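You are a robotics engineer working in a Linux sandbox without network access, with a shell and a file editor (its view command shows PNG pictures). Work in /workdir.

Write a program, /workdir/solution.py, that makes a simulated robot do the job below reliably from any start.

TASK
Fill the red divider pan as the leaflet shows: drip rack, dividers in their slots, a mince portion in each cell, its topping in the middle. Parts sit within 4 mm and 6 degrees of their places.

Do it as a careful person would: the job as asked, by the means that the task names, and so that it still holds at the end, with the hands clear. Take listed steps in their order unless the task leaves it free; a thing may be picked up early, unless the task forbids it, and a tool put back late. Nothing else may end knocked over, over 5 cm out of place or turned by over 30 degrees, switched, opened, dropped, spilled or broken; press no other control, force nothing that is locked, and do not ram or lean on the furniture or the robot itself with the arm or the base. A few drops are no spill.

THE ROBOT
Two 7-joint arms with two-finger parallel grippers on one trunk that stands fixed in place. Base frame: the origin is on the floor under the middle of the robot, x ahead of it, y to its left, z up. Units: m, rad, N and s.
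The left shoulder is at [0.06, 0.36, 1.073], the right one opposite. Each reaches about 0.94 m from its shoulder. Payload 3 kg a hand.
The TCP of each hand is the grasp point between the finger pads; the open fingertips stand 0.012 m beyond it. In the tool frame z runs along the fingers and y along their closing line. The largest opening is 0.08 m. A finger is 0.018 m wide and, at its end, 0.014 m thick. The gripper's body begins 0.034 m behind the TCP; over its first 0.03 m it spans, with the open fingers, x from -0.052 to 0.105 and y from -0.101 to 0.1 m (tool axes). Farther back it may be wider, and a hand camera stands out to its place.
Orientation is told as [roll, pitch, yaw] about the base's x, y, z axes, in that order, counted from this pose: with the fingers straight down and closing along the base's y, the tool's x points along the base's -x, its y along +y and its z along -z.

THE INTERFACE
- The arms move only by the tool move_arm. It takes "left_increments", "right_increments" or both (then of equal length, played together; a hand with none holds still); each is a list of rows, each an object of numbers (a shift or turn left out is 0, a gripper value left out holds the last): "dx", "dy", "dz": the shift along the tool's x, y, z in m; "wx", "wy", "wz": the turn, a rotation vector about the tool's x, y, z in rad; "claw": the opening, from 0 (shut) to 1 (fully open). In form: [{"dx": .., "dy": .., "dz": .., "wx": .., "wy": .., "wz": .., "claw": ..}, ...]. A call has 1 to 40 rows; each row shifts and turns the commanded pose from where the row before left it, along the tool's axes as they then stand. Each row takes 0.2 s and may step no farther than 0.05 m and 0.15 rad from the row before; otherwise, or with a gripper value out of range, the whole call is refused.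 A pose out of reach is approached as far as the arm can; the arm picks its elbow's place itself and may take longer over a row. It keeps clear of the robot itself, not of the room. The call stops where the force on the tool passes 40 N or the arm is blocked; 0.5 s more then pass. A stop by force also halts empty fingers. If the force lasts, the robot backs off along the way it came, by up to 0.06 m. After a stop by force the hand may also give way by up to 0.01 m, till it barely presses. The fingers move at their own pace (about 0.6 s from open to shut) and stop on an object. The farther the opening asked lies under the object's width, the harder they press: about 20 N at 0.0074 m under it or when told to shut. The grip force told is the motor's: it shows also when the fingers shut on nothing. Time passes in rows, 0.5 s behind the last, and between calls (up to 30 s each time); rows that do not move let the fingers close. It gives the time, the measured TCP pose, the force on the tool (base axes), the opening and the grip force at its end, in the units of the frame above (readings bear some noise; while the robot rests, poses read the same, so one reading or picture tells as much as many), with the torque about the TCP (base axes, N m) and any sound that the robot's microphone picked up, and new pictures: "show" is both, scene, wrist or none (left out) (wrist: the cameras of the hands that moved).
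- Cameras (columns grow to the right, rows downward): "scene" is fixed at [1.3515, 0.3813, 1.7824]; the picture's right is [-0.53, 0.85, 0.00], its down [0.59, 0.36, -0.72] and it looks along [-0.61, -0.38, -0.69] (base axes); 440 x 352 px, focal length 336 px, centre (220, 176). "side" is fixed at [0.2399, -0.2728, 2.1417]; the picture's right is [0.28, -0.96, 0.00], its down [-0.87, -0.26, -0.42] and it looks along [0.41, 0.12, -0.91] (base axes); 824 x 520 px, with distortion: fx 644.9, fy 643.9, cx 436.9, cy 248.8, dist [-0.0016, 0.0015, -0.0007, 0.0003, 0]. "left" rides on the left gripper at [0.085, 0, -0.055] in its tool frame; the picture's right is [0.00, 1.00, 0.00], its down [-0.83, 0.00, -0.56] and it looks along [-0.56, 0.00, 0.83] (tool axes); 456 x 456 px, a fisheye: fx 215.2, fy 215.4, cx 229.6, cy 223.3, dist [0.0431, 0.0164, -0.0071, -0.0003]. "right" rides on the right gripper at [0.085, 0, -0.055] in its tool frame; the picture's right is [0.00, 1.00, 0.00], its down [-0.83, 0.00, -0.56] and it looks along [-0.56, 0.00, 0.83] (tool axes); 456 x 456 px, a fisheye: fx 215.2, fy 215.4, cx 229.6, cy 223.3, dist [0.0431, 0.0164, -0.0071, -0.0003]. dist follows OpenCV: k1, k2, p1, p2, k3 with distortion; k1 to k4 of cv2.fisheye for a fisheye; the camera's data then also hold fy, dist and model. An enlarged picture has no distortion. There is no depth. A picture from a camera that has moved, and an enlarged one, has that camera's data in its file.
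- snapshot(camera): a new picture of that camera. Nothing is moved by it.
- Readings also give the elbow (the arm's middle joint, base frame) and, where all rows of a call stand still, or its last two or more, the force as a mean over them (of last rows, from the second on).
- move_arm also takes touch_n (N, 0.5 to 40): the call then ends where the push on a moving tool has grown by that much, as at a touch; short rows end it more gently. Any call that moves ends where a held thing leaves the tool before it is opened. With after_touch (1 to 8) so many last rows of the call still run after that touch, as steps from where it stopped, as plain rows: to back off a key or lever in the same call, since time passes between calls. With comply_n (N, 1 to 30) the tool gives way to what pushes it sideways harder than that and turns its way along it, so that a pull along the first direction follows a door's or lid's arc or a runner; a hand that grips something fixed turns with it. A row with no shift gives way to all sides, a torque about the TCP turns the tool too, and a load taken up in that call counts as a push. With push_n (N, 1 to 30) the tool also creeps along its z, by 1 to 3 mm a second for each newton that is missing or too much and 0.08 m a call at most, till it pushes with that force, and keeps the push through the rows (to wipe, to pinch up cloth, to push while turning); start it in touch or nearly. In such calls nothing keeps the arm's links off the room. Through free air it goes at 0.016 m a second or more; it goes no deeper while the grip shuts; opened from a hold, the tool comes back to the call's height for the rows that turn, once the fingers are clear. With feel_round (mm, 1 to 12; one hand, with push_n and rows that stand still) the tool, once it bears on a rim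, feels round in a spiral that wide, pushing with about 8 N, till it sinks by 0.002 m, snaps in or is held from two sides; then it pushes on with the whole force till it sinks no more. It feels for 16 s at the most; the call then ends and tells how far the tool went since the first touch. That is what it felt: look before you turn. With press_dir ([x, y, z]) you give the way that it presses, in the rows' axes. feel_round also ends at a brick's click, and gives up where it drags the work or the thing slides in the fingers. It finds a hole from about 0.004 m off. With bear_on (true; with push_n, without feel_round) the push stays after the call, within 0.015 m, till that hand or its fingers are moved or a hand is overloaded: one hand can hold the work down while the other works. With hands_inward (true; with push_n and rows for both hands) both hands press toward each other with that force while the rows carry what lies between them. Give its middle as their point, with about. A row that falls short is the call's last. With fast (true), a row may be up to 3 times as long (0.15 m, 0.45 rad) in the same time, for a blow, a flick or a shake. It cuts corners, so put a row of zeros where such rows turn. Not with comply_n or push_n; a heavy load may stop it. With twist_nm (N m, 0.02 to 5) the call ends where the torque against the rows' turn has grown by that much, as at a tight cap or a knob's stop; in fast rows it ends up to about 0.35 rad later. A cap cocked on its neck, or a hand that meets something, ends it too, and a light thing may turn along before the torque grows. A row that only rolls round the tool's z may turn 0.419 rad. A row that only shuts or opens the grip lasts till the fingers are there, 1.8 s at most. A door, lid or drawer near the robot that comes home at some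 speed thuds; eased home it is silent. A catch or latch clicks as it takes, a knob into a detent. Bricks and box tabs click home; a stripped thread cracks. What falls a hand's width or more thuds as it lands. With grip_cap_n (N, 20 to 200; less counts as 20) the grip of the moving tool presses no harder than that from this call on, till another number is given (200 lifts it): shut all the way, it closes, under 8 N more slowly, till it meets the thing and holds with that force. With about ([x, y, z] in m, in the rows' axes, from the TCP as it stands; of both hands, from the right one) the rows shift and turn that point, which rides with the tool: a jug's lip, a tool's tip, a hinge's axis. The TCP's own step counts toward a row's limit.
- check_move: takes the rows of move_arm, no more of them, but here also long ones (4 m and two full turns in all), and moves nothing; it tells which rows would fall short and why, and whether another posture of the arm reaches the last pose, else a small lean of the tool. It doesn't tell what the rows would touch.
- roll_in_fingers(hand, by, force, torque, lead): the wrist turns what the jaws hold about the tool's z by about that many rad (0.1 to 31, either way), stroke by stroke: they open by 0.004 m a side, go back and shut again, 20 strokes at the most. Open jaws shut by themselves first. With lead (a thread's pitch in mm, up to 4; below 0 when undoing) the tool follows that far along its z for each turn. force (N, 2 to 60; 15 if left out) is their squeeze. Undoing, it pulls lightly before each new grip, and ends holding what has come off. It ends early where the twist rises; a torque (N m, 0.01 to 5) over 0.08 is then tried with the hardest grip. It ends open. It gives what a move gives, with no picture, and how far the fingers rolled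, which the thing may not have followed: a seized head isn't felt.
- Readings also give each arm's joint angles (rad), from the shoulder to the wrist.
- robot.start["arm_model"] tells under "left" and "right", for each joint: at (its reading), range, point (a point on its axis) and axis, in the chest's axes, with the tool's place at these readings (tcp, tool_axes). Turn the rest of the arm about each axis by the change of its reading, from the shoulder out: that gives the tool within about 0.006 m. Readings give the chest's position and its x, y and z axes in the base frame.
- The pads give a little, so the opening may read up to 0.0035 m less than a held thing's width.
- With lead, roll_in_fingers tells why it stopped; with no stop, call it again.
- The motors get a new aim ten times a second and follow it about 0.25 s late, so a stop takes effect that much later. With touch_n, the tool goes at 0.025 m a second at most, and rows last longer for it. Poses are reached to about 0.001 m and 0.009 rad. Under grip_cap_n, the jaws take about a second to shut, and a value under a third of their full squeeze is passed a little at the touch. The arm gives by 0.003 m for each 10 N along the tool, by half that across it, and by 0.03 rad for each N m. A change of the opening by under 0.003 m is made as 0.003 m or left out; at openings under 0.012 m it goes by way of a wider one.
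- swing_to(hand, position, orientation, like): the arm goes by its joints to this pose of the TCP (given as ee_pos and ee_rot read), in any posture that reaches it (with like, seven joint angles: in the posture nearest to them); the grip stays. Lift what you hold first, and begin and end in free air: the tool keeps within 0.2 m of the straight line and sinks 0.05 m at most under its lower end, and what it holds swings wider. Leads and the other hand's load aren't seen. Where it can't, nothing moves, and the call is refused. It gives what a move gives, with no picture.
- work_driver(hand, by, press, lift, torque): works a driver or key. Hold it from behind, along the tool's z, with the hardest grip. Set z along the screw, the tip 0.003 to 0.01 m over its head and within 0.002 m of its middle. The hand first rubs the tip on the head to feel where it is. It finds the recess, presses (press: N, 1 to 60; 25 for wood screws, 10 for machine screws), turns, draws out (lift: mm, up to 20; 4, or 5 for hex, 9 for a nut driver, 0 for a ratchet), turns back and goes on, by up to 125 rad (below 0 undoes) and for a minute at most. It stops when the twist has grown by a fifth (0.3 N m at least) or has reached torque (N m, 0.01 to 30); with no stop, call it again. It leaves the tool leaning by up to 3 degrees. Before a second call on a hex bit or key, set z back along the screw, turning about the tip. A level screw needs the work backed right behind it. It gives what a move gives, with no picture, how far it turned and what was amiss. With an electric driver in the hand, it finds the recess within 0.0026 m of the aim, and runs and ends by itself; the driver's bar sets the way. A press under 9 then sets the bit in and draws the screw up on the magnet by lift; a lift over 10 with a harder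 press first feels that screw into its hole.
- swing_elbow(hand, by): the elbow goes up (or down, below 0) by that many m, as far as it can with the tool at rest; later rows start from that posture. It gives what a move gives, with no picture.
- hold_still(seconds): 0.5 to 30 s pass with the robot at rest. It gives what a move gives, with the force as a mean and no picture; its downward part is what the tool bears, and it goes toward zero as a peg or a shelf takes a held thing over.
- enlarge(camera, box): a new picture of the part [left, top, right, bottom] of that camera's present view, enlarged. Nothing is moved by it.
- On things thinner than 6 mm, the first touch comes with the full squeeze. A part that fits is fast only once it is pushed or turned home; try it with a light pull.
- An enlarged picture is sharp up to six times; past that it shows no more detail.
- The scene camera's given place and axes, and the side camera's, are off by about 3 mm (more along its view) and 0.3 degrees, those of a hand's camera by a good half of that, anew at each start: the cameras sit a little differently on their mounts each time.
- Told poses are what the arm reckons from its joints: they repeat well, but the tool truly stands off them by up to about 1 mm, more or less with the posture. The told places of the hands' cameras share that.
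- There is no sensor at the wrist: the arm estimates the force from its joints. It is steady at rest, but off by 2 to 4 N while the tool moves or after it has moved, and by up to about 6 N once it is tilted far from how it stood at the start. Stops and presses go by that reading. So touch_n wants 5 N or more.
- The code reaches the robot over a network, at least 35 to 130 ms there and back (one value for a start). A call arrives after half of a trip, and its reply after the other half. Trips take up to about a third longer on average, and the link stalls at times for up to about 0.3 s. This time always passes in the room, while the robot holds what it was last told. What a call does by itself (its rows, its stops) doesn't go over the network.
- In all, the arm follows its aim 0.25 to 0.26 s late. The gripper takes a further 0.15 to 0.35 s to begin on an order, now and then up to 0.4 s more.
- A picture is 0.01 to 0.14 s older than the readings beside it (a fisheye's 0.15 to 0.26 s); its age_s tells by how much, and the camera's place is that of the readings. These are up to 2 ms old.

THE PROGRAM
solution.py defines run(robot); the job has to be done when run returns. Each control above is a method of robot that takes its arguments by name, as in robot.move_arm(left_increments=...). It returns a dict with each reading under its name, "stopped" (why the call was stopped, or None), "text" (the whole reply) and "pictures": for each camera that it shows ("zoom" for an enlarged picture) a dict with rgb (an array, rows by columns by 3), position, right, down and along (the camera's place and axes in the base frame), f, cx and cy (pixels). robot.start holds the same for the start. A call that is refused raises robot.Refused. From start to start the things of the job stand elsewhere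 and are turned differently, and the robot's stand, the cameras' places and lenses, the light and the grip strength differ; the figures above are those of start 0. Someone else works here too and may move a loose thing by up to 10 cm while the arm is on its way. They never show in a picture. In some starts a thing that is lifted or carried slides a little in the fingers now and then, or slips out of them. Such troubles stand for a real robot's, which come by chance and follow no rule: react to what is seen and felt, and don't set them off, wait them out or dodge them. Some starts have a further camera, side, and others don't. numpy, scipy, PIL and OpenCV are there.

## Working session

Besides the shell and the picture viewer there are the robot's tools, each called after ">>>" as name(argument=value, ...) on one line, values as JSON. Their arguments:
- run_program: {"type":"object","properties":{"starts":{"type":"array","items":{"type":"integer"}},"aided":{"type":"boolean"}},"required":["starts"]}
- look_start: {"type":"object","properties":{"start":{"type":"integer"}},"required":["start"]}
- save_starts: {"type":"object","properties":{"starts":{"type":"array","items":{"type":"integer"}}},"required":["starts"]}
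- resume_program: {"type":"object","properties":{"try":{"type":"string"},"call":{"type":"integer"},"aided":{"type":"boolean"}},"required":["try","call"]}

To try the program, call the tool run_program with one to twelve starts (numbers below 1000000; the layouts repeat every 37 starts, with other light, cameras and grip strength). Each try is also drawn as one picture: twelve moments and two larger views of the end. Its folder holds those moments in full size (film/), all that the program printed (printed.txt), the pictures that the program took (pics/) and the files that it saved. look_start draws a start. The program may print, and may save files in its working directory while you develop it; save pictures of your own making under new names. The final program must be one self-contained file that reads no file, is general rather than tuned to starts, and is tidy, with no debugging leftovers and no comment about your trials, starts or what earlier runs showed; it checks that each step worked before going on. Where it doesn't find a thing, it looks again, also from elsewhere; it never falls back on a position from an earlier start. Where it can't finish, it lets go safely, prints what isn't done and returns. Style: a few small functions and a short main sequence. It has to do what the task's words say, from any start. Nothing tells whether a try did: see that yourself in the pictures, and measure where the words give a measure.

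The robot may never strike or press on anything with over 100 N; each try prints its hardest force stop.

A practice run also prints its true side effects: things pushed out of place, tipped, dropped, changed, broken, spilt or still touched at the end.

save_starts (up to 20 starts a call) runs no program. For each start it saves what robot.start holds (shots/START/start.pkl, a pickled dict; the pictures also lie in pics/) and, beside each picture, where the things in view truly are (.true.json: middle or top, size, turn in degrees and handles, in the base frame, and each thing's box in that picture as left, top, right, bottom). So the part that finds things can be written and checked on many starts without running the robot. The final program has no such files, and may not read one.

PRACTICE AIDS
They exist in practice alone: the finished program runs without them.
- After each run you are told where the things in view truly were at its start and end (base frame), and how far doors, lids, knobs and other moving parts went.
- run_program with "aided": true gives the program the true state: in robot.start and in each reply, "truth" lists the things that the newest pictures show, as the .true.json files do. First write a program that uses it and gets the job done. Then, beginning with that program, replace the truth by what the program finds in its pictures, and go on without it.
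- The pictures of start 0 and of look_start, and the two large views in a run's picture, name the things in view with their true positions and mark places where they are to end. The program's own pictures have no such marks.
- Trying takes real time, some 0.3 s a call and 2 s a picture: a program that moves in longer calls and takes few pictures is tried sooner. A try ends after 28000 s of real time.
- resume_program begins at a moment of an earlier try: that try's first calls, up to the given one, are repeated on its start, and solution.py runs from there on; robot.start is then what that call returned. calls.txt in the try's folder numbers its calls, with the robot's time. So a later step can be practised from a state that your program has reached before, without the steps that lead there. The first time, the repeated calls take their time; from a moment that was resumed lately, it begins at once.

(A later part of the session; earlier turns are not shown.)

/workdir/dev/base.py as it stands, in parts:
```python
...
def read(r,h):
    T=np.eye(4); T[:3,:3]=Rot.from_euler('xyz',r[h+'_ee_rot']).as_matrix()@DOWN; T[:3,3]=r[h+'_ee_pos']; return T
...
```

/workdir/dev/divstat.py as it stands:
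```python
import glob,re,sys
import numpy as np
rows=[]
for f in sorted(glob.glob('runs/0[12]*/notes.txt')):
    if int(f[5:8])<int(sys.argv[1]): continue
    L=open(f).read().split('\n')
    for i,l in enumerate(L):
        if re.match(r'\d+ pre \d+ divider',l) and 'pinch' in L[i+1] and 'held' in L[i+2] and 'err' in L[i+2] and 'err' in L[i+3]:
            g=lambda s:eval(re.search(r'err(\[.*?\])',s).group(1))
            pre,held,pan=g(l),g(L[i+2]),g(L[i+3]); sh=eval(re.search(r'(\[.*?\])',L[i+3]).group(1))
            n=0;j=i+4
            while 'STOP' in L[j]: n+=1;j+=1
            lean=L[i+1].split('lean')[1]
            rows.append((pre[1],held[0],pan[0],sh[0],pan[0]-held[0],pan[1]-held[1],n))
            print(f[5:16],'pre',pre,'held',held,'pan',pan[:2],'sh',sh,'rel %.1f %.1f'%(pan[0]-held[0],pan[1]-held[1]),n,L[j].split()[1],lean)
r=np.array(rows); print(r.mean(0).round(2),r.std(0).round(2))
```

>>> run_program(starts=[57,61,62,63,64,41,66,67,69,70,71,72], aided=true)

```text
start 57: the program ran to its end; ended at 817 s after 351 calls; force stops 1, the hardest at 55 N; side effects: none; picture: runs/023_start57/film.png
truly, at the start (base frame, m): red divider pan middle [0.74, 0.085, 0.953], turned -90.0 degrees; drip rack middle [0.765, 0.36, 0.964], turned -90.0 degrees; pan divider middle [0.673, 0.415, 0.946], turned -90.0 degrees; pan divider middle [0.673, 0.28, 0.946], turned -90.0 degrees; pan divider middle [0.63, 0.35, 0.946], turned -90.0 degrees; mince portion middle [0.672, -0.113, 0.943], turned 170.0 degrees; onion slice middle [0.626, 0.041, 0.927], turned 29.0 degrees; mince portion middle [0.668, -0.294, 0.943], turned 6.0 degrees; green pepper ring middle [0.594, 0.163, 0.923], turned -164.0 degrees; mince portion middle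 [0.765, -0.254, 0.943], turned -89.0 degrees; boiled egg slice middle [0.597, -0.208, 0.924], turned 177.0 degrees; mince portion middle [0.781, -0.146, 0.943], turned 93.0 degrees; orange pepper ring middle [0.592, -0.317, 0.923], turned -115.0 degrees; long yellow board middle [0.715, 0.06, 0.922], turned -90.0 degrees; trivet middle [0.675, -0.53, 0.919], turned -85.0 degrees; bamboo lid middle [0.968, 0.402, 1.014], turned -85.0 degrees
truly, at the end (base frame, m): red divider pan middle [0.735, 0.085, 0.953], turned -90.0 degrees; drip rack middle [0.734, 0.084, 0.968], turned 90.0 degrees; pan divider middle [0.735, 0.03, 0.959], turned 0.0 degrees; pan divider middle [0.736, 0.139, 0.959], turned -1.0 degrees; pan divider middle [0.736, 0.084, 0.959], turned 0.0 degrees; mince portion middle [0.735, 0.165, 0.956], turned -90.0 degrees; onion slice middle [0.735, 0.167, 0.982], turned -72.0 degrees; mince portion middle [0.734, 0.003, 0.956], turned -90.0 degrees; green pepper ring middle [0.735, 0.112, 0.982], turned 104.0 degrees; mince portion middle [0.735, 0.057, 0.956], turned -90.0 degrees; boiled egg slice middle [0.735, 0.058, 0.982], turned -123.0 degrees; mince portion middle [0.735, 0.111, 0.956], turned 90.0 degrees; orange pepper ring middle [0.737, -0.001, 0.982], turned 161.0 degrees; trivet middle [0.675, -0.53, 0.919], turned -85.0 degrees
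truly, parts that move: top drawer slides from 0 (shut) to 475 (open) mm: 0 at the start, 0 to 0 on the way, 0 at the end

start 61: the program ran to its end; ended at 595 s after 273 calls; force stops 0; side effects: none; picture: runs/023_start61/film.png
truly, at the start (base frame, m): red divider pan middle [0.79, 0.185, 0.953], turned -90.0 degrees; drip rack middle [0.815, 0.46, 0.964], turned -90.0 degrees; pan divider middle [0.723, 0.515, 0.946], turned -90.0 degrees; pan divider middle [0.723, 0.38, 0.946], turned -90.0 degrees; pan divider middle [0.68, 0.45, 0.946], turned -90.0 degrees; mince portion middle [0.815, -0.002, 0.943], turned -88.0 degrees; onion slice middle [0.825, -0.15, 0.927], turned 175.0 degrees; mince portion middle [0.815, -0.078, 0.943], turned -93.0 degrees; green pepper ring middle [0.671, -0.077, 0.927], turned 42.0 degrees; mince portion middle [0.688, -0.229, 0.943], turned 92.0 degrees; boiled egg slice middle [0.645, -0.158, 0.923], turned -99.0 degrees; mince portion middle [0.815, -0.23, 0.943], turned -91.0 degrees; orange pepper ring middle [0.664, 0.091, 0.927], turned 127.0 degrees; long yellow board middle [0.765, 0.16, 0.922], turned -90.0 degrees; trivet middle [0.725, -0.43, 0.919], turned -85.0 degrees
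truly, at the end (base frame, m): red divider pan middle [0.795, 0.184, 0.953], turned -90.0 degrees; drip rack middle [0.794, 0.184, 0.968], turned 91.0 degrees; pan divider middle [0.796, 0.13, 0.959], turned 0.0 degrees; pan divider middle [0.796, 0.239, 0.959], turned 0.0 degrees; pan divider middle [0.796, 0.184, 0.959], turned 0.0 degrees; mince portion middle [0.794, 0.103, 0.956], turned -91.0 degrees; onion slice middle [0.795, 0.269, 0.982], turned -139.0 degrees; mince portion middle [0.793, 0.265, 0.956], turned -90.0 degrees; green pepper ring middle [0.796, 0.214, 0.982], turned 26.0 degrees; mince portion middle [0.794, 0.212, 0.956], turned 91.0 degrees; boiled egg slice middle [0.796, 0.157, 0.982], turned -40.0 degrees; mince portion middle [0.796, 0.157, 0.956], turned -89.0 degrees; orange pepper ring middle [0.796, 0.103, 0.982], turned 66.0 degrees
truly, parts that move: top drawer slides from 0 (shut) to 475 (open) mm: 0 at the start, 0 to 0 on the way, 0 at the end

start 62: the program ran to its end; ended at 540 s after 255 calls; force stops 0; side effects: none; picture: runs/023_start62/film.png
truly, at the start (base frame, m): red divider pan middle [0.59, 0.085, 0.953], turned -90.0 degrees; drip rack middle [0.615, 0.36, 0.964], turned -90.0 degrees; pan divider middle [0.523, 0.415, 0.946], turned -90.0 degrees; pan divider middle [0.523, 0.28, 0.946], turned -90.0 degrees; pan divider middle [0.48, 0.35, 0.946], turned -90.0 degrees; mince portion middle [0.696, -0.054, 0.937], turned -176.0 degrees; onion slice middle [0.505, -0.254, 0.927], turned -90.0 degrees; mince portion middle [0.577, -0.107, 0.943], turned -130.0 degrees; green pepper ring middle [0.48, 0.059, 0.927], turned 34.0 degrees; mince portion middle [0.615, -0.254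, 0.943], turned -89.0 degrees; boiled egg slice middle [0.47, -0.375, 0.922], turned 51.0 degrees; mince portion middle [0.615, -0.33, 0.943], turned -91.0 degrees; orange pepper ring middle [0.45, -0.191, 0.925], turned -122.0 degrees; long yellow board middle [0.565, 0.06, 0.922], turned -90.0 degrees; wooden spatula middle [0.84, -0.26, 0.916], turned -6.0 degrees; trivet middle [0.525, -0.53, 0.919], turned -85.0 degrees
truly, at the end (base frame, m): red divider pan middle [0.595, 0.085, 0.953], turned -90.0 degrees; drip rack middle [0.595, 0.084, 0.968], turned -90.0 degrees; pan divider middle [0.594, 0.031, 0.959], turned 0.0 degrees; pan divider middle [0.594, 0.139, 0.959], turned 0.0 degrees; pan divider middle [0.594, 0.085, 0.959], turned 0.0 degrees; mince portion middle [0.594, 0.004, 0.956], turned 89.0 degrees; onion slice middle [0.594, 0.168, 0.982], turned -63.0 degrees; mince portion middle [0.594, 0.166, 0.956], turned -91.0 degrees; green pepper ring middle [0.595, 0.111, 0.982], turned -56.0 degrees; mince portion middle [0.595, 0.112, 0.956], turned -90.0 degrees; boiled egg slice middle [0.595, 0.056, 0.982], turned -148.0 degrees; mince portion middle [0.594, 0.056, 0.956], turned -91.0 degrees; orange pepper ring middle [0.594, 0.002, 0.982], turned -51.0 degrees; trivet middle [0.525, -0.53, 0.919], turned -85.0 degrees; meatloaf leaflet middle [0.741, -0.584, 1.043], turned -93.0 degrees
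truly, parts that move: top drawer slides from 0 (shut) to 475 (open) mm: 0 at the start, 0 to 0 on the way, 0 at the end

start 63: the program ran to its end; ended at 581 s after 176 calls; force stops 0; side effects: none; picture: runs/023_start63/film.png
truly, at the start (base frame, m): red divider pan middle [0.776, 0.139, 0.953], turned -90.0 degrees; drip rack middle [0.802, 0.414, 0.964], turned -90.0 degrees; pan divider middle [0.71, 0.469, 0.946], turned -90.0 degrees; pan divider middle [0.71, 0.334, 0.946], turned -90.0 degrees; pan divider middle [0.667, 0.404, 0.946], turned -90.0 degrees; mince portion middle [0.801, -0.048, 0.943], turned -88.0 degrees; onion slice middle [0.666, -0.21, 0.927], turned 114.0 degrees; mince portion middle [0.801, -0.124, 0.943], turned -93.0 degrees; green pepper ring middle [0.671, 0.031, 0.927], turned -161.0 degrees; mince portion middle [0.801, -0.2, 0.943], turned -89.0 degrees; boiled egg slice middle [0.657, -0.098, 0.927], turned -145.0 degrees; mince portion middle [0.743, -0.317, 0.941], turned 49.0 degrees; orange pepper ring middle [0.644, 0.14, 0.927], turned -48.0 degrees; long yellow board middle [0.751, 0.114, 0.922], turned -90.0 degrees
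truly, at the end (base frame, m): red divider pan middle [0.776, 0.139, 0.953], turned -90.0 degrees; drip rack middle [0.776, 0.139, 0.968], turned 90.0 degrees; pan divider middle [0.71, 0.469, 0.946], turned -90.0 degrees; pan divider middle [0.689, 0.325, 0.935], turned -97.0 degrees; pan divider middle [0.665, 0.404, 0.946], turned -90.0 degrees; mince portion middle [0.801, -0.048, 0.943], turned -88.0 degrees; onion slice middle [0.666, -0.21, 0.927], turned 114.0 degrees; mince portion middle [0.801, -0.124, 0.943], turned -93.0 degrees; green pepper ring middle [0.671, 0.031, 0.927], turned -161.0 degrees; mince portion middle [0.801, -0.2, 0.943], turned -89.0 degrees; boiled egg slice middle [0.657, -0.098, 0.927], turned -145.0 degrees; mince portion middle [0.743, -0.317, 0.941], turned 49.0 degrees; orange pepper ring middle [0.644, 0.14, 0.927], turned -48.0 degrees
Not done: the divider at +54 mm along the pan isn't at its place
Not done: the divider at +0 mm along the pan isn't at its place
Not done: the divider at -54 mm along the pan isn't at its place
Not done: the mince at +82 mm along the pan isn't at its place
Not done: the mince at +28 mm along the pan isn't at its place
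Not done: the mince at -28 mm along the pan isn't at its place
Not done: the mince at -82 mm along the pan isn't at its place
Not done: the onion at +82 mm along the pan isn't at its place
Not done: the green pepper at +28 mm along the pan isn't at its place
Not done: the egg at -28 mm along the pan isn't at its place
Not done: the orange pepper at -82 mm along the pan isn't at its place

start 64: the program ran to its end; ended at 612 s after 274 calls; force stops 0; side effects: none; picture: runs/023_start64/film.png
truly, at the start (base frame, m): red divider pan middle [0.74, 0.235, 0.953], turned -90.0 degrees; drip rack middle [0.765, 0.51, 0.964], turned -90.0 degrees; pan divider middle [0.673, 0.565, 0.946], turned -90.0 degrees; pan divider middle [0.673, 0.43, 0.946], turned -90.0 degrees; pan divider middle [0.63, 0.5, 0.946], turned -90.0 degrees; mince portion middle [0.736, 0.022, 0.943], turned 173.0 degrees; onion slice middle [0.606, -0.113, 0.927], turned 142.0 degrees; mince portion middle [0.827, -0.078, 0.943], turned -111.0 degrees; green pepper ring middle [0.838, -0.154, 0.922], turned -24.0 degrees; mince portion middle [0.709, -0.104, 0.943], turned 98.0 degrees; boiled egg slice middle [0.624, -0.202, 0.927], turned 116.0 degrees; mince portion middle [0.711, -0.224, 0.94], turned 35.0 degrees; orange pepper ring middle [0.839, 0.048, 0.922], turned -149.0 degrees; long yellow board middle [0.715, 0.21, 0.922], turned -90.0 degrees; trivet middle [0.675, -0.38, 0.919], turned -85.0 degrees
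truly, at the end (base frame, m): red divider pan middle [0.743, 0.236, 0.953], turned -90.0 degrees; drip rack middle [0.743, 0.235, 0.968], turned -89.0 degrees; pan divider middle [0.744, 0.181, 0.959], turned 0.0 degrees; pan divider middle [0.744, 0.29, 0.959], turned 0.0 degrees; pan divider middle [0.744, 0.236, 0.959], turned 0.0 degrees; mince portion middle [0.742, 0.317, 0.956], turned -90.0 degrees; onion slice middle [0.744, 0.318, 0.982], turned 142.0 degrees; mince portion middle [0.744, 0.209, 0.956], turned -90.0 degrees; green pepper ring middle [0.744, 0.263, 0.982], turned 24.0 degrees; mince portion middle [0.743, 0.263, 0.956], turned -90.0 degrees; boiled egg slice middle [0.745, 0.21, 0.982], turned 86.0 degrees; mince portion middle [0.742, 0.155, 0.956], turned 90.0 degrees; orange pepper ring middle [0.743, 0.154, 0.982], turned 136.0 degrees; trivet middle [0.675, -0.38, 0.919], turned -85.0 degrees; dial middle [0.64, -0.73, 0.958], turned to 0.0 degrees (shut 0.0, open 355.0)
truly, parts that move: dial turns from 0 (shut) to 355 (open) degrees: 0 at the start, 0 to 0 on the way, 0 at the end; top drawer slides from 0 (shut) to 475 (open) mm: 0 at the start, 0 to 0 on the way, 0 at the end

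start 41: the program ran to its end; ended at 507 s after 259 calls; force stops 0; side effects: none; picture: runs/023_start41/film.png
truly, at the start (base frame, m): red divider pan middle [0.566, 0.032, 0.953], turned 178.0 degrees; drip rack middle [0.615, 0.36, 0.964], turned -90.0 degrees; pan divider middle [0.523, 0.415, 0.946], turned -90.0 degrees; pan divider middle [0.523, 0.28, 0.946], turned -90.0 degrees; pan divider middle [0.48, 0.35, 0.946], turned -90.0 degrees; mince portion middle [0.615, -0.102, 0.943], turned -88.0 degrees; onion slice middle [0.505, -0.254, 0.927], turned -90.0 degrees; mince portion middle [0.56, -0.18, 0.943], turned 107.0 degrees; green pepper ring middle [0.486, -0.068, 0.927], turned 12.0 degrees; mince portion middle [0.615, -0.254, 0.943], turned -89.0 degrees; boiled egg slice middle [0.461, -0.33, 0.927], turned 38.0 degrees; mince portion middle [0.615, -0.33, 0.943], turned -91.0 degrees; orange pepper ring middle [0.44, -0.199, 0.922], turned -82.0 degrees; long yellow board middle [0.565, 0.06, 0.922], turned -90.0 degrees; bamboo lid middle [0.818, 0.403, 1.014], turned -85.0 degrees; trivet middle [0.525, -0.53, 0.919], turned -85.0 degrees
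truly, at the end (base frame, m): red divider pan middle [0.562, 0.024, 0.953], turned 179.0 degrees; drip rack middle [0.563, 0.023, 0.968], turned 179.0 degrees; pan divider middle [0.616, 0.024, 0.959], turned -91.0 degrees; pan divider middle [0.508, 0.026, 0.959], turned -92.0 degrees; pan divider middle [0.562, 0.025, 0.959], turned -91.0 degrees; mince portion middle [0.478, 0.026, 0.956], turned -1.0 degrees; onion slice middle [0.48, 0.025, 0.982], turned -154.0 degrees; mince portion middle [0.535, 0.024, 0.956], turned 178.0 degrees; green pepper ring middle [0.534, 0.024, 0.982], turned 101.0 degrees; mince portion middle [0.589, 0.023, 0.956], turned -1.0 degrees; boiled egg slice middle [0.591, 0.022, 0.982], turned -22.0 degrees; mince portion middle [0.644, 0.022, 0.956], turned -2.0 degrees; orange pepper ring middle [0.644, 0.022, 0.982], turned -96.0 degrees; trivet middle [0.525, -0.53, 0.919], turned -85.0 degrees
truly, parts that move: top drawer slides from 0 (shut) to 475 (open) mm: 0 at the start, 0 to 0 on the way, 0 at the end

start 66: the program ran to its end; ended at 514 s after 151 calls; force stops 0; side effects: none; picture: runs/023_start66/film.png
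truly, at the start (base frame, m): red divider pan middle [0.74, 0.035, 0.953], turned -90.0 degrees; drip rack middle [0.765, 0.31, 0.964], turned -90.0 degrees; pan divider middle [0.673, 0.365, 0.946], turned -90.0 degrees; pan divider middle [0.673, 0.23, 0.946], turned -90.0 degrees; pan divider middle [0.63, 0.3, 0.946], turned -90.0 degrees; mince portion middle [0.765, -0.152, 0.943], turned -88.0 degrees; onion slice middle [0.593, -0.233, 0.923], turned 179.0 degrees; mince portion middle [0.765, -0.228, 0.943], turned -93.0 degrees; green pepper ring middle [0.596, -0.295, 0.924], turned -126.0 degrees; mince portion middle [0.629, -0.048, 0.943], turned -12.0 degrees; boiled egg slice middle [0.593, -0.367, 0.923], turned -72.0 degrees; mince portion middle [0.784, -0.318, 0.943], turned 101.0 degrees; orange pepper ring middle [0.659, -0.311, 0.927], turned 18.0 degrees; trivet middle [0.675, -0.58, 0.919], turned -85.0 degrees
truly, at the end (base frame, m): red divider pan middle [0.739, 0.035, 0.953], turned -90.0 degrees; drip rack middle [0.738, 0.034, 0.968], turned 90.0 degrees; pan divider middle [0.673, 0.365, 0.946], turned -90.0 degrees; pan divider middle [0.695, 0.22, 0.931], turned -82.0 degrees; pan divider middle [0.63, 0.3, 0.946], turned -90.0 degrees; mince portion middle [0.765, -0.152, 0.943], turned -88.0 degrees; onion slice middle [0.593, -0.233, 0.923], turned 179.0 degrees; mince portion middle [0.765, -0.228, 0.943], turned -93.0 degrees; green pepper ring middle [0.596, -0.295, 0.923], turned -126.0 degrees; mince portion middle [0.629, -0.048, 0.943], turned -12.0 degrees; boiled egg slice middle [0.593, -0.367, 0.923], turned -72.0 degrees; mince portion middle [0.784, -0.318, 0.943], turned 101.0 degrees; orange pepper ring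 middle [0.659, -0.311, 0.927], turned 18.0 degrees; trivet middle [0.675, -0.58, 0.919], turned -85.0 degrees
Not done: the divider at +54 mm along the pan isn't at its place
Not done: the divider at +0 mm along the pan isn't at its place
Not done: the divider at -54 mm along the pan isn't at its place
Not done: the mince at +82 mm along the pan isn't at its place
Not done: the mince at +28 mm along the pan isn't at its place
Not done: the mince at -28 mm along the pan isn't at its place
Not done: the mince at -82 mm along the pan isn't at its place
Not done: the onion at +82 mm along the pan isn't at its place
Not done: the green pepper at +28 mm along the pan isn't at its place
Not done: the egg at -28 mm along the pan isn't at its place
Not done: the orange pepper at -82 mm along the pan isn't at its place

start 67: the program ran to its end; ended at 607 s after 188 calls; force stops 0; side effects: none; picture: runs/023_start67/film.png
truly, at the start (base frame, m): red divider pan middle [0.747, 0.044, 0.953], turned -90.0 degrees; drip rack middle [0.771, 0.319, 0.964], turned -90.0 degrees; pan divider middle [0.679, 0.373, 0.946], turned -90.0 degrees; pan divider middle [0.679, 0.238, 0.946], turned -90.0 degrees; pan divider middle [0.636, 0.308, 0.946], turned -90.0 degrees; mince portion middle [0.772, -0.143, 0.943], turned -88.0 degrees; onion slice middle [0.704, -0.287, 0.927], turned 44.0 degrees; mince portion middle [0.772, -0.219, 0.943], turned -93.0 degrees; green pepper ring middle [0.618, 0.061, 0.927], turned -21.0 degrees; mince portion middle [0.651, -0.379, 0.943], turned 13.0 degrees; boiled egg slice middle [0.596, -0.21, 0.922], turned -59.0 degrees; mince portion middle [0.817, -0.32, 0.943], turned -137.0 degrees; orange pepper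 ring middle [0.642, -0.132, 0.927], turned 161.0 degrees; trivet middle [0.675, -0.58, 0.919], turned -85.0 degrees; long yellow board middle [0.722, 0.019, 0.922], turned -90.0 degrees
truly, at the end (base frame, m): red divider pan middle [0.748, 0.042, 0.953], turned -90.0 degrees; drip rack middle [0.749, 0.041, 0.968], turned -90.0 degrees; pan divider middle [0.731, 0.25, 0.929], turned -61.0 degrees; pan divider middle [0.75, 0.096, 0.959], turned 0.0 degrees; pan divider middle [0.749, 0.041, 0.959], turned 0.0 degrees; mince portion middle [0.772, -0.143, 0.943], turned -88.0 degrees; onion slice middle [0.704, -0.288, 0.927], turned 44.0 degrees; mince portion middle [0.772, -0.219, 0.943], turned -93.0 degrees; green pepper ring middle [0.618, 0.061, 0.927], turned -21.0 degrees; mince portion middle [0.651, -0.379, 0.943], turned 13.0 degrees; boiled egg slice middle [0.596, -0.21, 0.922], turned -59.0 degrees; mince portion middle [0.817, -0.32, 0.943], turned -137.0 degrees; orange pepper ring middle [0.642, -0.132, 0.927], turned 161.0 degrees; trivet middle [0.675, -0.58, 0.919], turned -85.0 degrees
Not done: the divider at -54 mm along the pan isn't at its place
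Not done: the mince at +82 mm along the pan isn't at its place
Not done: the mince at +28 mm along the pan isn't at its place
Not done: the mince at -28 mm along the pan isn't at its place
Not done: the mince at -82 mm along the pan isn't at its place
Not done: the onion at +82 mm along the pan isn't at its place
Not done: the green pepper at +28 mm along the pan isn't at its place
Not done: the egg at -28 mm along the pan isn't at its place
Not done: the orange pepper at -82 mm along the pan isn't at its place

start 69: the program ran to its end; ended at 504 s after 178 calls; force stops 0; side effects: none; picture: runs/023_start69/film.png
truly, at the start (base frame, m): red divider pan middle [0.736, 0.054, 0.953], turned -100.0 degrees; drip rack middle [0.71, 0.386, 0.964], turned -89.0 degrees; pan divider middle [0.617, 0.44, 0.946], turned -89.0 degrees; pan divider middle [0.619, 0.305, 0.946], turned -89.0 degrees; pan divider middle [0.575, 0.374, 0.946], turned -89.0 degrees; mince portion middle [0.563, 0.08, 0.943], turned -154.0 degrees; onion slice middle [0.571, -0.25, 0.927], turned 99.0 degrees; mince portion middle [0.793, -0.162, 0.94], turned 86.0 degrees; green pepper ring middle [0.595, -0.032, 0.927], turned -29.0 degrees; mince portion middle [0.719, -0.228, 0.943], turned -88.0 degrees; boiled egg slice middle [0.607, -0.316, 0.927], turned 96.0 degrees; mince portion middle [0.72, -0.304, 0.943], turned -90.0 degrees; orange pepper ring middle [0.543, -0.155, 0.922], turned -84.0 degrees; long yellow board middle [0.664, 0.085, 0.922], turned -89.0 degrees
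truly, at the end (base frame, m): red divider pan middle [0.734, 0.053, 0.953], turned -100.0 degrees; drip rack middle [0.733, 0.053, 0.968], turned -100.0 degrees; pan divider middle [0.586, 0.347, 0.935], turned -72.0 degrees; pan divider middle [0.745, 0.106, 0.959], turned -10.0 degrees; pan divider middle [0.735, 0.053, 0.959], turned -10.0 degrees; mince portion middle [0.563, 0.08, 0.943], turned -154.0 degrees; onion slice middle [0.571, -0.25, 0.927], turned 99.0 degrees; mince portion middle [0.793, -0.162, 0.94], turned 86.0 degrees; green pepper ring middle [0.595, -0.032, 0.927], turned -29.0 degrees; mince portion middle [0.719, -0.228, 0.943], turned -88.0 degrees; boiled egg slice middle [0.607, -0.316, 0.927], turned 96.0 degrees; mince portion middle [0.72, -0.304, 0.943], turned -90.0 degrees; orange pepper ring middle [0.543, -0.155, 0.922], turned -84.0 degrees; trivet middle [0.625, -0.53, 0.919], turned -85.0 degrees
Not done: the divider at -54 mm along the pan isn't at its place
Not done: the mince at +82 mm along the pan isn't at its place
Not done: the mince at +28 mm along the pan isn't at its place
Not done: the mince at -28 mm along the pan isn't at its place
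Not done: the mince at -82 mm along the pan isn't at its place
Not done: the onion at +82 mm along the pan isn't at its place
Not done: the green pepper at +28 mm along the pan isn't at its place
Not done: the egg at -28 mm along the pan isn't at its place
Not done: the orange pepper at -82 mm along the pan isn't at its place

start 70: the program ran to its end; ended at 628 s after 282 calls; force stops 0; side effects: none; picture: runs/023_start70/film.png
truly, at the start (base frame, m): red divider pan middle [0.64, 0.085, 0.953], turned -90.0 degrees; drip rack middle [0.665, 0.36, 0.964], turned -90.0 degrees; pan divider middle [0.573, 0.415, 0.946], turned -90.0 degrees; pan divider middle [0.573, 0.28, 0.946], turned -90.0 degrees; pan divider middle [0.53, 0.35, 0.946], turned -90.0 degrees; mince portion middle [0.665, -0.102, 0.943], turned -88.0 degrees; onion slice middle [0.49, -0.209, 0.922], turned -65.0 degrees; mince portion middle [0.665, -0.178, 0.943], turned -93.0 degrees; green pepper ring middle [0.495, -0.102, 0.923], turned 35.0 degrees; mince portion middle [0.665, -0.254, 0.943], turned -89.0 degrees; boiled egg slice middle [0.509, -0.372, 0.923], turned 92.0 degrees; mince portion middle [0.665, -0.33, 0.943], turned -91.0 degrees; orange pepper ring middle [0.496, 0.0, 0.924], turned 121.0 degrees; long yellow board middle [0.615, 0.06, 0.922], turned -90.0 degrees
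truly, at the end (base frame, m): red divider pan middle [0.647, 0.084, 0.953], turned -90.0 degrees; drip rack middle [0.648, 0.084, 0.968], turned -90.0 degrees; pan divider middle [0.647, 0.029, 0.959], turned -1.0 degrees; pan divider middle [0.647, 0.138, 0.959], turned 0.0 degrees; pan divider middle [0.646, 0.084, 0.959], turned 0.0 degrees; mince portion middle [0.647, 0.003, 0.956], turned -90.0 degrees; onion slice middle [0.646, 0.165, 0.982], turned -122.0 degrees; mince portion middle [0.646, 0.165, 0.956], turned 90.0 degrees; green pepper ring middle [0.646, 0.111, 0.982], turned -27.0 degrees; mince portion middle [0.648, 0.111, 0.956], turned -90.0 degrees; boiled egg slice middle [0.648, 0.055, 0.982], turned -103.0 degrees; mince portion middle [0.647, 0.056, 0.956], turned -91.0 degrees; orange pepper ring middle [0.648, 0.001, 0.982], turned -161.0 degrees; trivet middle [0.575, -0.53, 0.919], turned -85.0 degrees
truly, parts that move: right base cupboard door turns from 0 (shut) to 108 (open) degrees: 0 at the start, 0 to 0 on the way, 0 at the end; top drawer slides from 0 (shut) to 475 (open) mm: 0 at the start, 0 to 0 on the way, 0 at the end

start 71: the program ran to its end; ended at 449 s after 235 calls; force stops 0; side effects: none; picture: runs/023_start71/film.png
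truly, at the start (base frame, m): red divider pan middle [0.632, 0.249, 0.953], turned -91.0 degrees; drip rack middle [0.66, 0.615, 0.96], turned -108.0 degrees; pan divider middle [0.568, 0.579, 0.946], turned -91.0 degrees; pan divider middle [0.566, 0.444, 0.946], turned -91.0 degrees; pan divider middle [0.524, 0.515, 0.946], turned -91.0 degrees; mince portion middle [0.703, 0.059, 0.943], turned 97.0 degrees; onion slice middle [0.551, -0.059, 0.927], turned 142.0 degrees; mince portion middle [0.654, -0.015, 0.943], turned -94.0 degrees; green pepper ring middle [0.555, 0.039, 0.927], turned -60.0 degrees; mince portion middle [0.654, -0.091, 0.943], turned -90.0 degrees; boiled egg slice middle [0.521, -0.15, 0.927], turned 7.0 degrees; mince portion middle [0.653, -0.167, 0.943], turned -92.0 degrees; orange pepper ring middle [0.508, 0.161, 0.927], turned 97.0 degrees; long yellow board middle [0.606, 0.224, 0.922], turned -91.0 degrees; wooden spatula middle [0.89, -0.11, 0.916], turned -6.0 degrees; trivet middle [0.575, -0.38, 0.919], turned -85.0 degrees
truly, at the end (base frame, m): red divider pan middle [0.639, 0.251, 0.953], turned -90.0 degrees; drip rack middle [0.639, 0.251, 0.968], turned -90.0 degrees; pan divider middle [0.638, 0.196, 0.959], turned -1.0 degrees; pan divider middle [0.639, 0.305, 0.959], turned 0.0 degrees; pan divider middle [0.638, 0.251, 0.959], turned -1.0 degrees; mince portion middle [0.638, 0.332, 0.956], turned 90.0 degrees; onion slice middle [0.641, 0.333, 0.982], turned 142.0 degrees; mince portion middle [0.64, 0.278, 0.956], turned -90.0 degrees; green pepper ring middle [0.641, 0.278, 0.982], turned -77.0 degrees; mince portion middle [0.639, 0.224, 0.956], turned -91.0 degrees; boiled egg slice middle [0.64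, 0.223, 0.982], turned 7.0 degrees; mince portion middle [0.638, 0.169, 0.956], turned 89.0 degrees; orange pepper ring middle [0.639, 0.167, 0.982], turned 20.0 degrees; trivet middle [0.575, -0.38, 0.919], turned -85.0 degrees; dial middle [0.54, -0.73, 0.958], turned to 0.0 degrees (shut 0.0, open 355.0); kitchen timer middle [0.54, -0.73, 0.927], turned -105.0 degrees
truly, parts that move: dial turns from 0 (shut) to 355 (open) degrees: 0 at the start, 0 to 0 on the way, 0 at the end

start 72: the program ran to its end; ended at 635 s after 285 calls; force stops 0; side effects: none; picture: runs/023_start72/film.png
truly, at the start (base frame, m): red divider pan middle [0.74, 0.135, 0.953], turned -90.0 degrees; drip rack middle [0.765, 0.41, 0.964], turned -90.0 degrees; pan divider middle [0.673, 0.465, 0.946], turned -90.0 degrees; pan divider middle [0.673, 0.33, 0.946], turned -90.0 degrees; pan divider middle [0.63, 0.4, 0.946], turned -90.0 degrees; mince portion middle [0.765, -0.052, 0.943], turned -88.0 degrees; onion slice middle [0.629, -0.201, 0.927], turned 159.0 degrees; mince portion middle [0.765, -0.128, 0.943], turned -93.0 degrees; green pepper ring middle [0.601, 0.156, 0.926], turned 63.0 degrees; mince portion middle [0.765, -0.204, 0.943], turned -89.0 degrees; boiled egg slice middle [0.631, -0.02, 0.927], turned 171.0 degrees; mince portion middle [0.765, -0.28, 0.943], turned -91.0 degrees; orange pepper ring middle [0.633, 0.058, 0.927], turned -12.0 degrees; trivet middle [0.675, -0.48, 0.919], turned -85.0 degrees; long yellow board middle [0.715, 0.11, 0.922], turned -90.0 degrees
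truly, at the end (base frame, m): red divider pan middle [0.743, 0.134, 0.953], turned -90.0 degrees; drip rack middle [0.744, 0.134, 0.968], turned -90.0 degrees; pan divider middle [0.744, 0.08, 0.959], turned 0.0 degrees; pan divider middle [0.745, 0.189, 0.959], turned 0.0 degrees; pan divider middle [0.744, 0.134, 0.959], turned 0.0 degrees; mince portion middle [0.743, 0.053, 0.956], turned -90.0 degrees; onion slice middle [0.745, 0.216, 0.982], turned 135.0 degrees; mince portion middle [0.743, 0.217, 0.956], turned -90.0 degrees; green pepper ring middle [0.744, 0.162, 0.982], turned -19.0 degrees; mince portion middle [0.742, 0.162, 0.956], turned -90.0 degrees; boiled egg slice middle [0.744, 0.105, 0.982], turned -171.0 degrees; mince portion middle [0.742, 0.108, 0.956], turned -90.0 degrees; orange pepper ring middle [0.743, 0.051, 0.982], turned 90.0 degrees; trivet middle [0.675, -0.48, 0.919], turned -85.0 degrees
```

```bash
cd /workdir; for s in 63 66 67 69; do echo == $s; grep -B5 -A3 -m1 LOST runs/023_start$s/notes.txt | cut -c1-150; head -3 runs/023_start$s/stops.txt | cut -c1-420; done; echo; grep -B6 -A6 "passed its" runs/023_start57/notes.txt | cut -c1-150; grep "passed its" runs/023_start57/stops.txt | cut -c1-500
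```

```text
== 63
34 SURVEY 5 missing []
65 pre 6 rack 0.89 err[0.9, -0.1, -0.1] tilt 1/0 yaw -0.1
69 pinch left 8.0 28.9 lean [0.0, 1.0, 0.0]
71 STOP  the held thing left the tool; the [801.6, 301.0, 1080.6] 0.0 20.3
74 LOST rack
83 BAD 7 rack 0 0.15 unseen true [35.0, 270.0, -4.0] 0 -5
107 SURVEY 11 missing []
132 pre 12 rack 0.81 err[0.7, -0.3, -0.7] tilt 1/0 yaw -0.2
71.2 {'dx': -8.46087084166447e-05, 'dy': 4.700337302382396e-05, 'dz': 0.009400596265670247, 'wx': -1.3010196222459486e-18, 'wy': 8.673617379884035e-19, 'wz': -4.37583944123137e-19} {} stopped in row 4 (left hand): the held thing left the tool; the commanded pose is now the measured one
174.7 {'dx': -1.3817069755894806e-05, 'dy': 2.0725545911148835e-05, 'dz': -0.00690849457818965, 'wx': -3.1745133345649663e-19, 'wy': -2.1163500263888124e-19, 'wz': -6.938786499988573e-17} {} stopped in row 4 (left hand): the held thing left the tool; the commanded pose is now the measured one
== 66
81 pan True 0.63 [-2.09, -0.08] err[-1.0, -0.8, 0.0] tilt 0/0 yaw 0.2
95 PUT 8 rack 0 0.84 [-0.5, -0.4, 0.7] [-0.0, 0.0, -0.0] true [-1.0, -1.0, 0.0] 0 0
102 pre 9 divider 0.57 err[0.8, -0.4, 0.6] tilt 0/0 yaw 0.4
105 pinch left 1.6 32.1 lean [0.0, 0.0, -90.0]
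108 STOP  the held thing left the tool; the [666.0, 206.9, 1046.3] 0.0 24.1
111 LOST divider
118 BAD 10 divider 54 0.17 unseen true [-44.0, 130.5, -28.0] 105 8
143 SURVEY 14 missing ['divider', 'divider', 'divider']
143    green pepper err[-0.0, -1.6, -1.8] tilt 35/26 yaw 0.0
107.9 {'dx': -2.299456356918972e-05, 'dy': 3.8323997958777944e-05, 'dz': -0.007664735718293403, 'wx': 5.89801014770127e-19, 'wy': 9.176579097853675e-19, 'wz': 9.642880543321317e-18} {} stopped in row 6 (left hand): the held thing left the tool; the commanded pose is now the measured one
== 67
157 pan True 0.68 [1.22, -0.4] err[1.3, -1.2, 0.0] tilt 0/0 yaw -0.4
176 PUT 14 divider 0 0.93 [0.9, 0.0, -0.6] [0.0, -0.0, 0.0] true [1.0, -1.0, 0.0] 0 0
182 pre 15 divider 0.7 err[-0.7, 1.8, 0.5] tilt 0/0 yaw 0.2
187 pinch left 1.6 39.8 lean [-10.0, -0.0, -90.0]
190 STOP  the held thing left the tool; the [710.2, 201.1, 1075.5] 0.0 31.1
194 LOST divider
201 BAD 16 divider -54 0.22 unseen true [1.0, 53.5, 0.0] 0 0
227 SURVEY 20 missing ['divider', 'divider', 'divider']
241 BAD 21 divider -54 0.16 unseen true [1.0, 53.5, 0.0] 0 0
124.9 {'dx': -0.0017151012497857998, 'dy': -7.550976458831071e-05, 'dz': 0.01859669180108603, 'wx': -0.0005000720654191696, 'wy': -0.0009999637984738046, 'wz': 0.00014546589616800095} {'touch_n': 8} stopped in row 2 (left hand): the force on the tool changed by as much as was asked; the commanded pose now lies on the row's line, as far along as the tool got
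126.0 {'dx': -0.0006526005841540616, 'dy': 0.0007137916333494893, 'dz': 0.00609928925812997, 'wx': -0.0009999997563055487, 'wy': -8.550340888875337e-07, 'wz': -0.0017100680352693841} {'touch_n': 8} stopped in row 1 (left hand): the force on the tool changed by as much as was asked; the commanded pose now lies on the row's line, as far along as the tool got
190.5 {'dx': -0.0012592176080368223, 'dy': -1.441189902195994e-05, 'dz': -0.007205939903081493, 'wx': 5.760645331120488e-19, 'wy': -1.3670603751106972e-17, 'wz': -2.8315694522745385e-17} {} stopped in row 11 (left hand): the held thing left the tool; the commanded pose is now the measured one
== 69
152 STOP  the force on the tool changed by  [734.2, 52.5, 986.4] 1.4 42.8
163 PUT 14 divider 0 0.93 [-0.7, -0.1, -1.0] [0.0, 0.0, 0.0] true [1.0, 0.2, 0.0] 0 0
170 pre 15 divider 0.73 err[-1.1, -0.7, 0.5] tilt 0/0 yaw -0.4
173 pinch left 1.6 42.5 lean [-10.0, -0.0, -89.0]
176 STOP  the held thing left the tool; the [613.3, 284.2, 998.8] 0.0 31.4
179 LOST divider
186 BAD 16 divider -54 0.25 unseen true [1.0, 54.7, 0.0] 0 0
205 SURVEY 20 missing ['divider', 'divider', 'divider']
205    orange pepper err[0.5, 1.6, -3.9] tilt 32/21 yaw 0.0
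150.9 {'dx': -0.001397434661366992, 'dy': 2.793841590284507e-05, 'dz': 0.01854998122315532, 'wx': -0.0009999999780841388, 'wy': 2.564129090543738e-07, 'wz': 0.0005128257753733494} {'touch_n': 8} stopped in row 2 (left hand): the force on the tool changed by as much as was asked; the commanded pose now lies on the row's line, as far along as the tool got
152.0 {'dx': -0.0007753448557535902, 'dy': 0.00044984481301563184, 'dz': 0.004400229760398111, 'wx': -0.0029989730853733267, 'wy': 0.0020015368011010275, 'wz': 0.0010226505250960345} {'touch_n': 8} stopped in row 1 (left hand): the force on the tool changed by as much as was asked; the commanded pose now lies on the row's line, as far along as the tool got
176.2 {'dx': -0.001473060173038443, 'dy': -2.456405976913878e-05, 'dz': -0.008187995358993838, 'wx': 1.0717368044304384e-19, 'wy': 0.0, 'wz': -9.06752903962819e-17} {} stopped in row 8 (left hand): the held thing left the tool; the commanded pose is now the measured one

707 BAD 56 orange pepper -82 0.09 unseen true [2.0, -3.5, -0.3] 0 -0
725 SURVEY 60 missing ['orange pepper']
734 BAD 61 orange pepper -82 0.7 [2.3, -2.3, -0.0] [0.0, 0.0, 0.0] true [2.0, -3.5, -0.3] 0 -0
744 pre 62 orange pepper 0.49 err[0.7, -0.1, 1.1] tilt 2/0 yaw 0.0
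766 pinch right 39.8 0.0 lean [15.0, -1.0, 88.0]
783 SURVEY 66 missing ['orange pepper']
790 STOP  the force on the tool passed its  [699.0, 96.9, 1089.5] 79.9 0.0
792 BAD 67 orange pepper -82 0.71 [2.0, -1.9, 0.0] [-0.0, -0.0, 0.0] true [2.0, -3.5, -0.3] 0 -0
800 PUT 68 onion 82 0.89 [-0.3, 1.1, -0.1] [-0.0, -0.0, 0.0] true [0.0, -0.5, -0.3] 0 0
806 PUT 69 green pepper 28 0.79 [-0.6, 1.2, -0.2] [-0.0, -0.0, 0.0] true [0.0, -0.5, -0.3] 0 0
810 PUT 70 egg -28 0.92 [0.2, 1.7, 0.2] [0.0, 0.0, 0.0] true [0.0, 0.5, -0.3] 0 -0
817 cpu 79.27 234
790.0 {'dx': 9.71445146547012e-17, 'dy': 1.1102230246251565e-16, 'dz': -0.0, 'wx': -9.041731309133629e-17, 'wy': -5.265819705345973e-18, 'wz': 9.060171969043316e-18, 'claw': 1.0} {} stopped in row 19 (left hand): the force on the tool passed its limit at 55 N (the readings are from after the stop) (hand on the other arm); the commanded pose is now the measured one
```

```bash
cd /workdir; python dev/divstat.py 23 | cut -c1-170
```

```text
023_start41 pre [-1.3, -0.1, 0.3] held [0.1, -0.8, 0.7] pan [-0.4, -0.6] sh [0.72, -0.28] rel -0.5 0.2 0 PUT  [0.0, -0.0, -90.0]
023_start41 pre [-0.9, 0.2, 0.4] held [-0.3, -0.7, 0.5] pan [-0.8, -0.9] sh [0.15, -0.41] rel -0.5 -0.2 0 PUT  [0.0, 0.0, -90.0]
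023_start41 pre [-1.2, 0.7, 0.2] held [-0.2, 0.5, -0.2] pan [-1.4, -0.7] sh [0.0, -0.46] rel -1.2 -1.2 0 PUT  [-0.0, -1.0, -90.0]
023_start57 pre [-0.1, -0.5, 0.5] held [0.6, 0.4, -0.5] pan [0.5, 0.3] sh [0.89, 0.72] rel -0.1 -0.1 0 PUT  [-0.0, 0.0, -89.0]
023_start57 pre [-0.4, -0.0, 0.5] held [-0.0, 0.9, -0.3] pan [0.2, -0.0] sh [0.72, 0.41] rel 0.2 -0.9 0 PUT  [-0.0, 0.0, -89.0]
023_start57 pre [-0.4, 0.3, 0.0] held [0.7, 0.4, -1.1] pan [-0.2, 0.1] sh [0.66, 0.61] rel -0.9 -0.3 0 PUT  [0.0, -0.0, -89.0]
023_start61 pre [0.7, -0.4, 0.6] held [-2.1, -2.0, 2.7] pan [1.1, -1.5] sh [1.12, -0.35] rel 3.2 0.5 1 PUT  [-0.0, 0.0, -90.0]
023_start61 pre [1.0, 0.2, 0.6] held [-1.7, -1.1, 2.2] pan [1.5, -1.8] sh [0.91, -0.87] rel 3.2 -0.7 0 PUT  [0.0, 0.0, -90.0]
023_start61 pre [0.8, 0.4, 0.2] held [-1.2, -1.5, -0.9] pan [1.7, -2.1] sh [1.85, -1.15] rel 2.9 -0.6 0 PUT  [-10.0, -0.0, -90.0]
023_start62 pre [-1.3, 0.0, 0.1] held [-0.5, 0.7, 0.2] pan [-0.6, 0.2] sh [0.36, 0.05] rel -0.1 -0.5 1 PUT  [0.0, 0.0, -90.0]
023_start62 pre [-0.9, 0.1, 0.6] held [-0.6, 0.2, 0.2] pan [-0.9, 0.5] sh [0.5, 0.08] rel -0.3 0.3 0 PUT  [-0.0, -0.0, -90.0]
023_start62 pre [-1.2, -0.7, 0.5] held [-0.4, -0.1, -0.8] pan [-0.8, 0.2] sh [0.35, 0.02] rel -0.4 0.3 0 PUT  [0.0, 0.0, -90.0]
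023_start64 pre [1.0, 0.9, 0.2] held [-1.5, 0.1, 0.2] pan [1.1, 0.7] sh [1.26, 0.22] rel 2.6 0.6 0 PUT  [0.0, -0.0, -90.0]
023_start64 pre [0.8, 1.6, 0.5] held [-1.1, 0.5, -1.2] pan [1.7, 1.0] sh [1.59, 0.14] rel 2.8 0.5 0 PUT  [0.0, 0.0, -90.0]
023_start64 pre [0.9, 1.7, 0.2] held [-1.4, 0.4, 0.3] pan [1.5, 1.3] sh [1.86, 0.65] rel 2.9 0.9 0 PUT  [0.0, 0.0, -90.0]
023_start67 pre [-0.7, 2.2, 0.8] held [-2.1, 0.3, 5.1] pan [0.7, -0.8] sh [0.62, 0.11] rel 2.8 -1.1 2 PUT  [1.0, -0.0, -90.0]
023_start67 pre [-0.5, 1.8, 0.6] held [-0.3, 0.3, 0.5] pan [1.3, -1.2] sh [1.22, -0.4] rel 1.6 -1.5 0 PUT  [-10.0, -0.0, -90.0]
023_start69 pre [-1.4, -0.1, 0.7] held [-0.1, -0.1, 0.4] pan [-0.8, -0.7] sh [-0.22, -0.68] rel -0.7 -0.6 0 PUT  [-0.0, -0.0, -89.0]
023_start69 pre [-1.7, 0.6, 0.5] held [-1.1, -0.1, 3.3] pan [-0.3, -1.1] sh [0.02, -1.21] rel 0.8 -1.0 2 PUT  [0.0, 0.0, -89.0]
023_start70 pre [-1.7, 0.3, 0.4] held [-1.5, -0.5, 0.1] pan [-0.5, -0.7] sh [0.52, 0.04] rel 1.0 -0.2 0 PUT  [0.0, 0.0, -90.0]
023_start70 pre [-1.6, 0.6, 0.5] held [-1.2, -0.5, -0.2] pan [-0.9, -0.9] sh [0.19, -0.01] rel 0.3 -0.4 0 PUT  [0.0, -0.0, -90.0]
023_start70 pre [-1.4, 0.4, 0.5] held [-2.2, -0.3, -0.4] pan [-0.3, 0.0] sh [0.09, 0.5] rel 1.9 0.3 0 PUT  [0.0, 0.0, -90.0]
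023_start71 pre [0.7, -0.7, 0.2] held [-1.1, -1.6, -0.7] pan [-0.4, -1.3] sh [0.72, -0.1] rel 0.7 0.3 1 PUT  [0.0, -0.0, -91.0]
023_start71 pre [0.5, -0.7, 0.6] held [-1.9, -1.9, -0.3] pan [-0.4, -1.2] sh [1.05, -0.1] rel 1.5 0.7 1 PUT  [0.0, 0.0, -91.0]
023_start71 pre [0.3, 0.0, 0.4] held [-2.3, -1.1, -0.7] pan [0.4, -0.8] sh [-0.08, -0.1] rel 2.7 0.3 0 PUT  [-0.0, -0.0, -91.0]
023_start72 pre [0.3, 0.2, 0.4] held [-1.4, -0.4, -0.6] pan [1.6, -0.8] sh [1.35, 0.44] rel 3.0 -0.4 0 PUT  [-0.0, 0.0, -90.0]
023_start72 pre [0.6, 0.3, 0.5] held [-0.3, 0.0, 0.1] pan [2.0, -0.8] sh [1.38, 0.82] rel 2.3 -0.8 0 PUT  [-0.0, 0.0, -90.0]
023_start72 pre [0.3, 0.5, -0.1] held [-1.4, -0.1, -1.6] pan [2.3, -0.9] sh [1.65, 0.27] rel 3.7 -0.8 0 PUT  [0.0, 0.0, -90.0]
[ 0.35 -0.95  0.32  0.77  1.26 -0.23  0.29] [0.73 0.83 1.05 0.59 1.52 0.63 0.59]
```

```bash
cd /workdir; cat > dev/slips.py <<'E'
import glob,re,sys
for f in sorted(glob.glob('runs/0[12]*/notes.txt')):
    if int(f[5:8])<int(sys.argv[1]): continue
    L=open(f).read().split('\n'); o=[]; kind=None; fresh=False
    for l in L:
        w=l.split()
        if len(w)<2: continue
        if w[1]=='pre': kind=w[3][0]
        if w[1]=='pinch': fresh=True
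        if w[1]=='LOST': o.append(kind+':OUT'); fresh=False
        if w[1]=='held' and fresh and 'err' in l:
            b=[eval(x) for x in re.findall(r'\[.*?\]',l)]; z=b[2][2]-b[0][2]; fresh=False
            o.append(kind+(':%.0f'%z if abs(z)>2.1 else ''))
    print(f[5:16],' '.join(o))
E
python dev/slips.py 12
```

```text
012_start12 
012_start14 
012_start15 
012_start17 
012_start2/ 
012_start21 
012_start27 
012_start31 
012_start36 
012_start4/ 
012_start7/ 
012_start9/ 
013_start12 
014_start0/ r d d d m m m m:2 m o o g e o
014_start5/ r d d d m m m m m m:7 m o g e o
015_start0/ 
016_start3/ 
018_start38 r d d d
018_start39 r d d d m m m m o g e o
018_start40 r d d d m m m m o g e o
018_start41 r
018_start44 r d d d
018_start46 r d d d
018_start51 r d d d m:3 m m m m o g e o
018_start52 r d d d
018_start53 r d d d m m m m o o g e o
018_start54 r d d:6 d
018_start58 r d:2 d d
018_start68 r
019_start38 r d d d m:4 m m m o g e o
019_start41 r d d d m m m m o g e o:-3 o
019_start43 r d d d m m m m o g e o
019_start44 r d d d m m m m o g e e o
019_start45 r d d d m m m m o g e e o
019_start46 r d d d m m m m o g e o
019_start47 r d d d m m m m o g e o
019_start48 r d d d m m m m o g e o:-5 o
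019_start52 r d d d m m m m o g e e o
019_start54 r d d d m m m:3 m m o:-2 g e o
019_start58 r d d d m m m:OUT m:OUT m m m o o g e o
019_start68 r d d d m m m m o g e o
021_start49 r d d d m:5 m m:3 m o g e o
021_start50 r d d d m m m m m o g e o
021_start55 r d d d m m m m o g e o
021_start56 r d d d m m m m m o g e o
021_start57 r d d d m m m m
021_start59 r d d d m:5 m:10 m m o o g:2 e:-5 e o
021_start60 r d d d m m m m o g e o
021_start61 r d d d
021_start62 r d d d:10
021_start63 r d d d
021_start64 r d d d m m m m:-3 o g g e o:-3
021_start65 r d d d m m m m o g e o
023_start41 r d d d m m m m o g e o
023_start57 r d d d m m m m o:OUT o g e o:-4 o:OUT
023_start61 r d:3 d:2 d m m m m o o g e o
023_start62 r d d d m m m m o g e o
023_start63 r:OUT r d:OUT
023_start64 r d d d m m m:-2 m o g g e o
023_start66 r d:OUT
023_start67 r d:5 d d:OUT
023_start69 r d d:3 d:OUT
023_start70 r d d d m m m m o g e o
023_start71 r d d d m m m m o g e o
023_start72 r d d d m m m m o o g e o o:OUT
```

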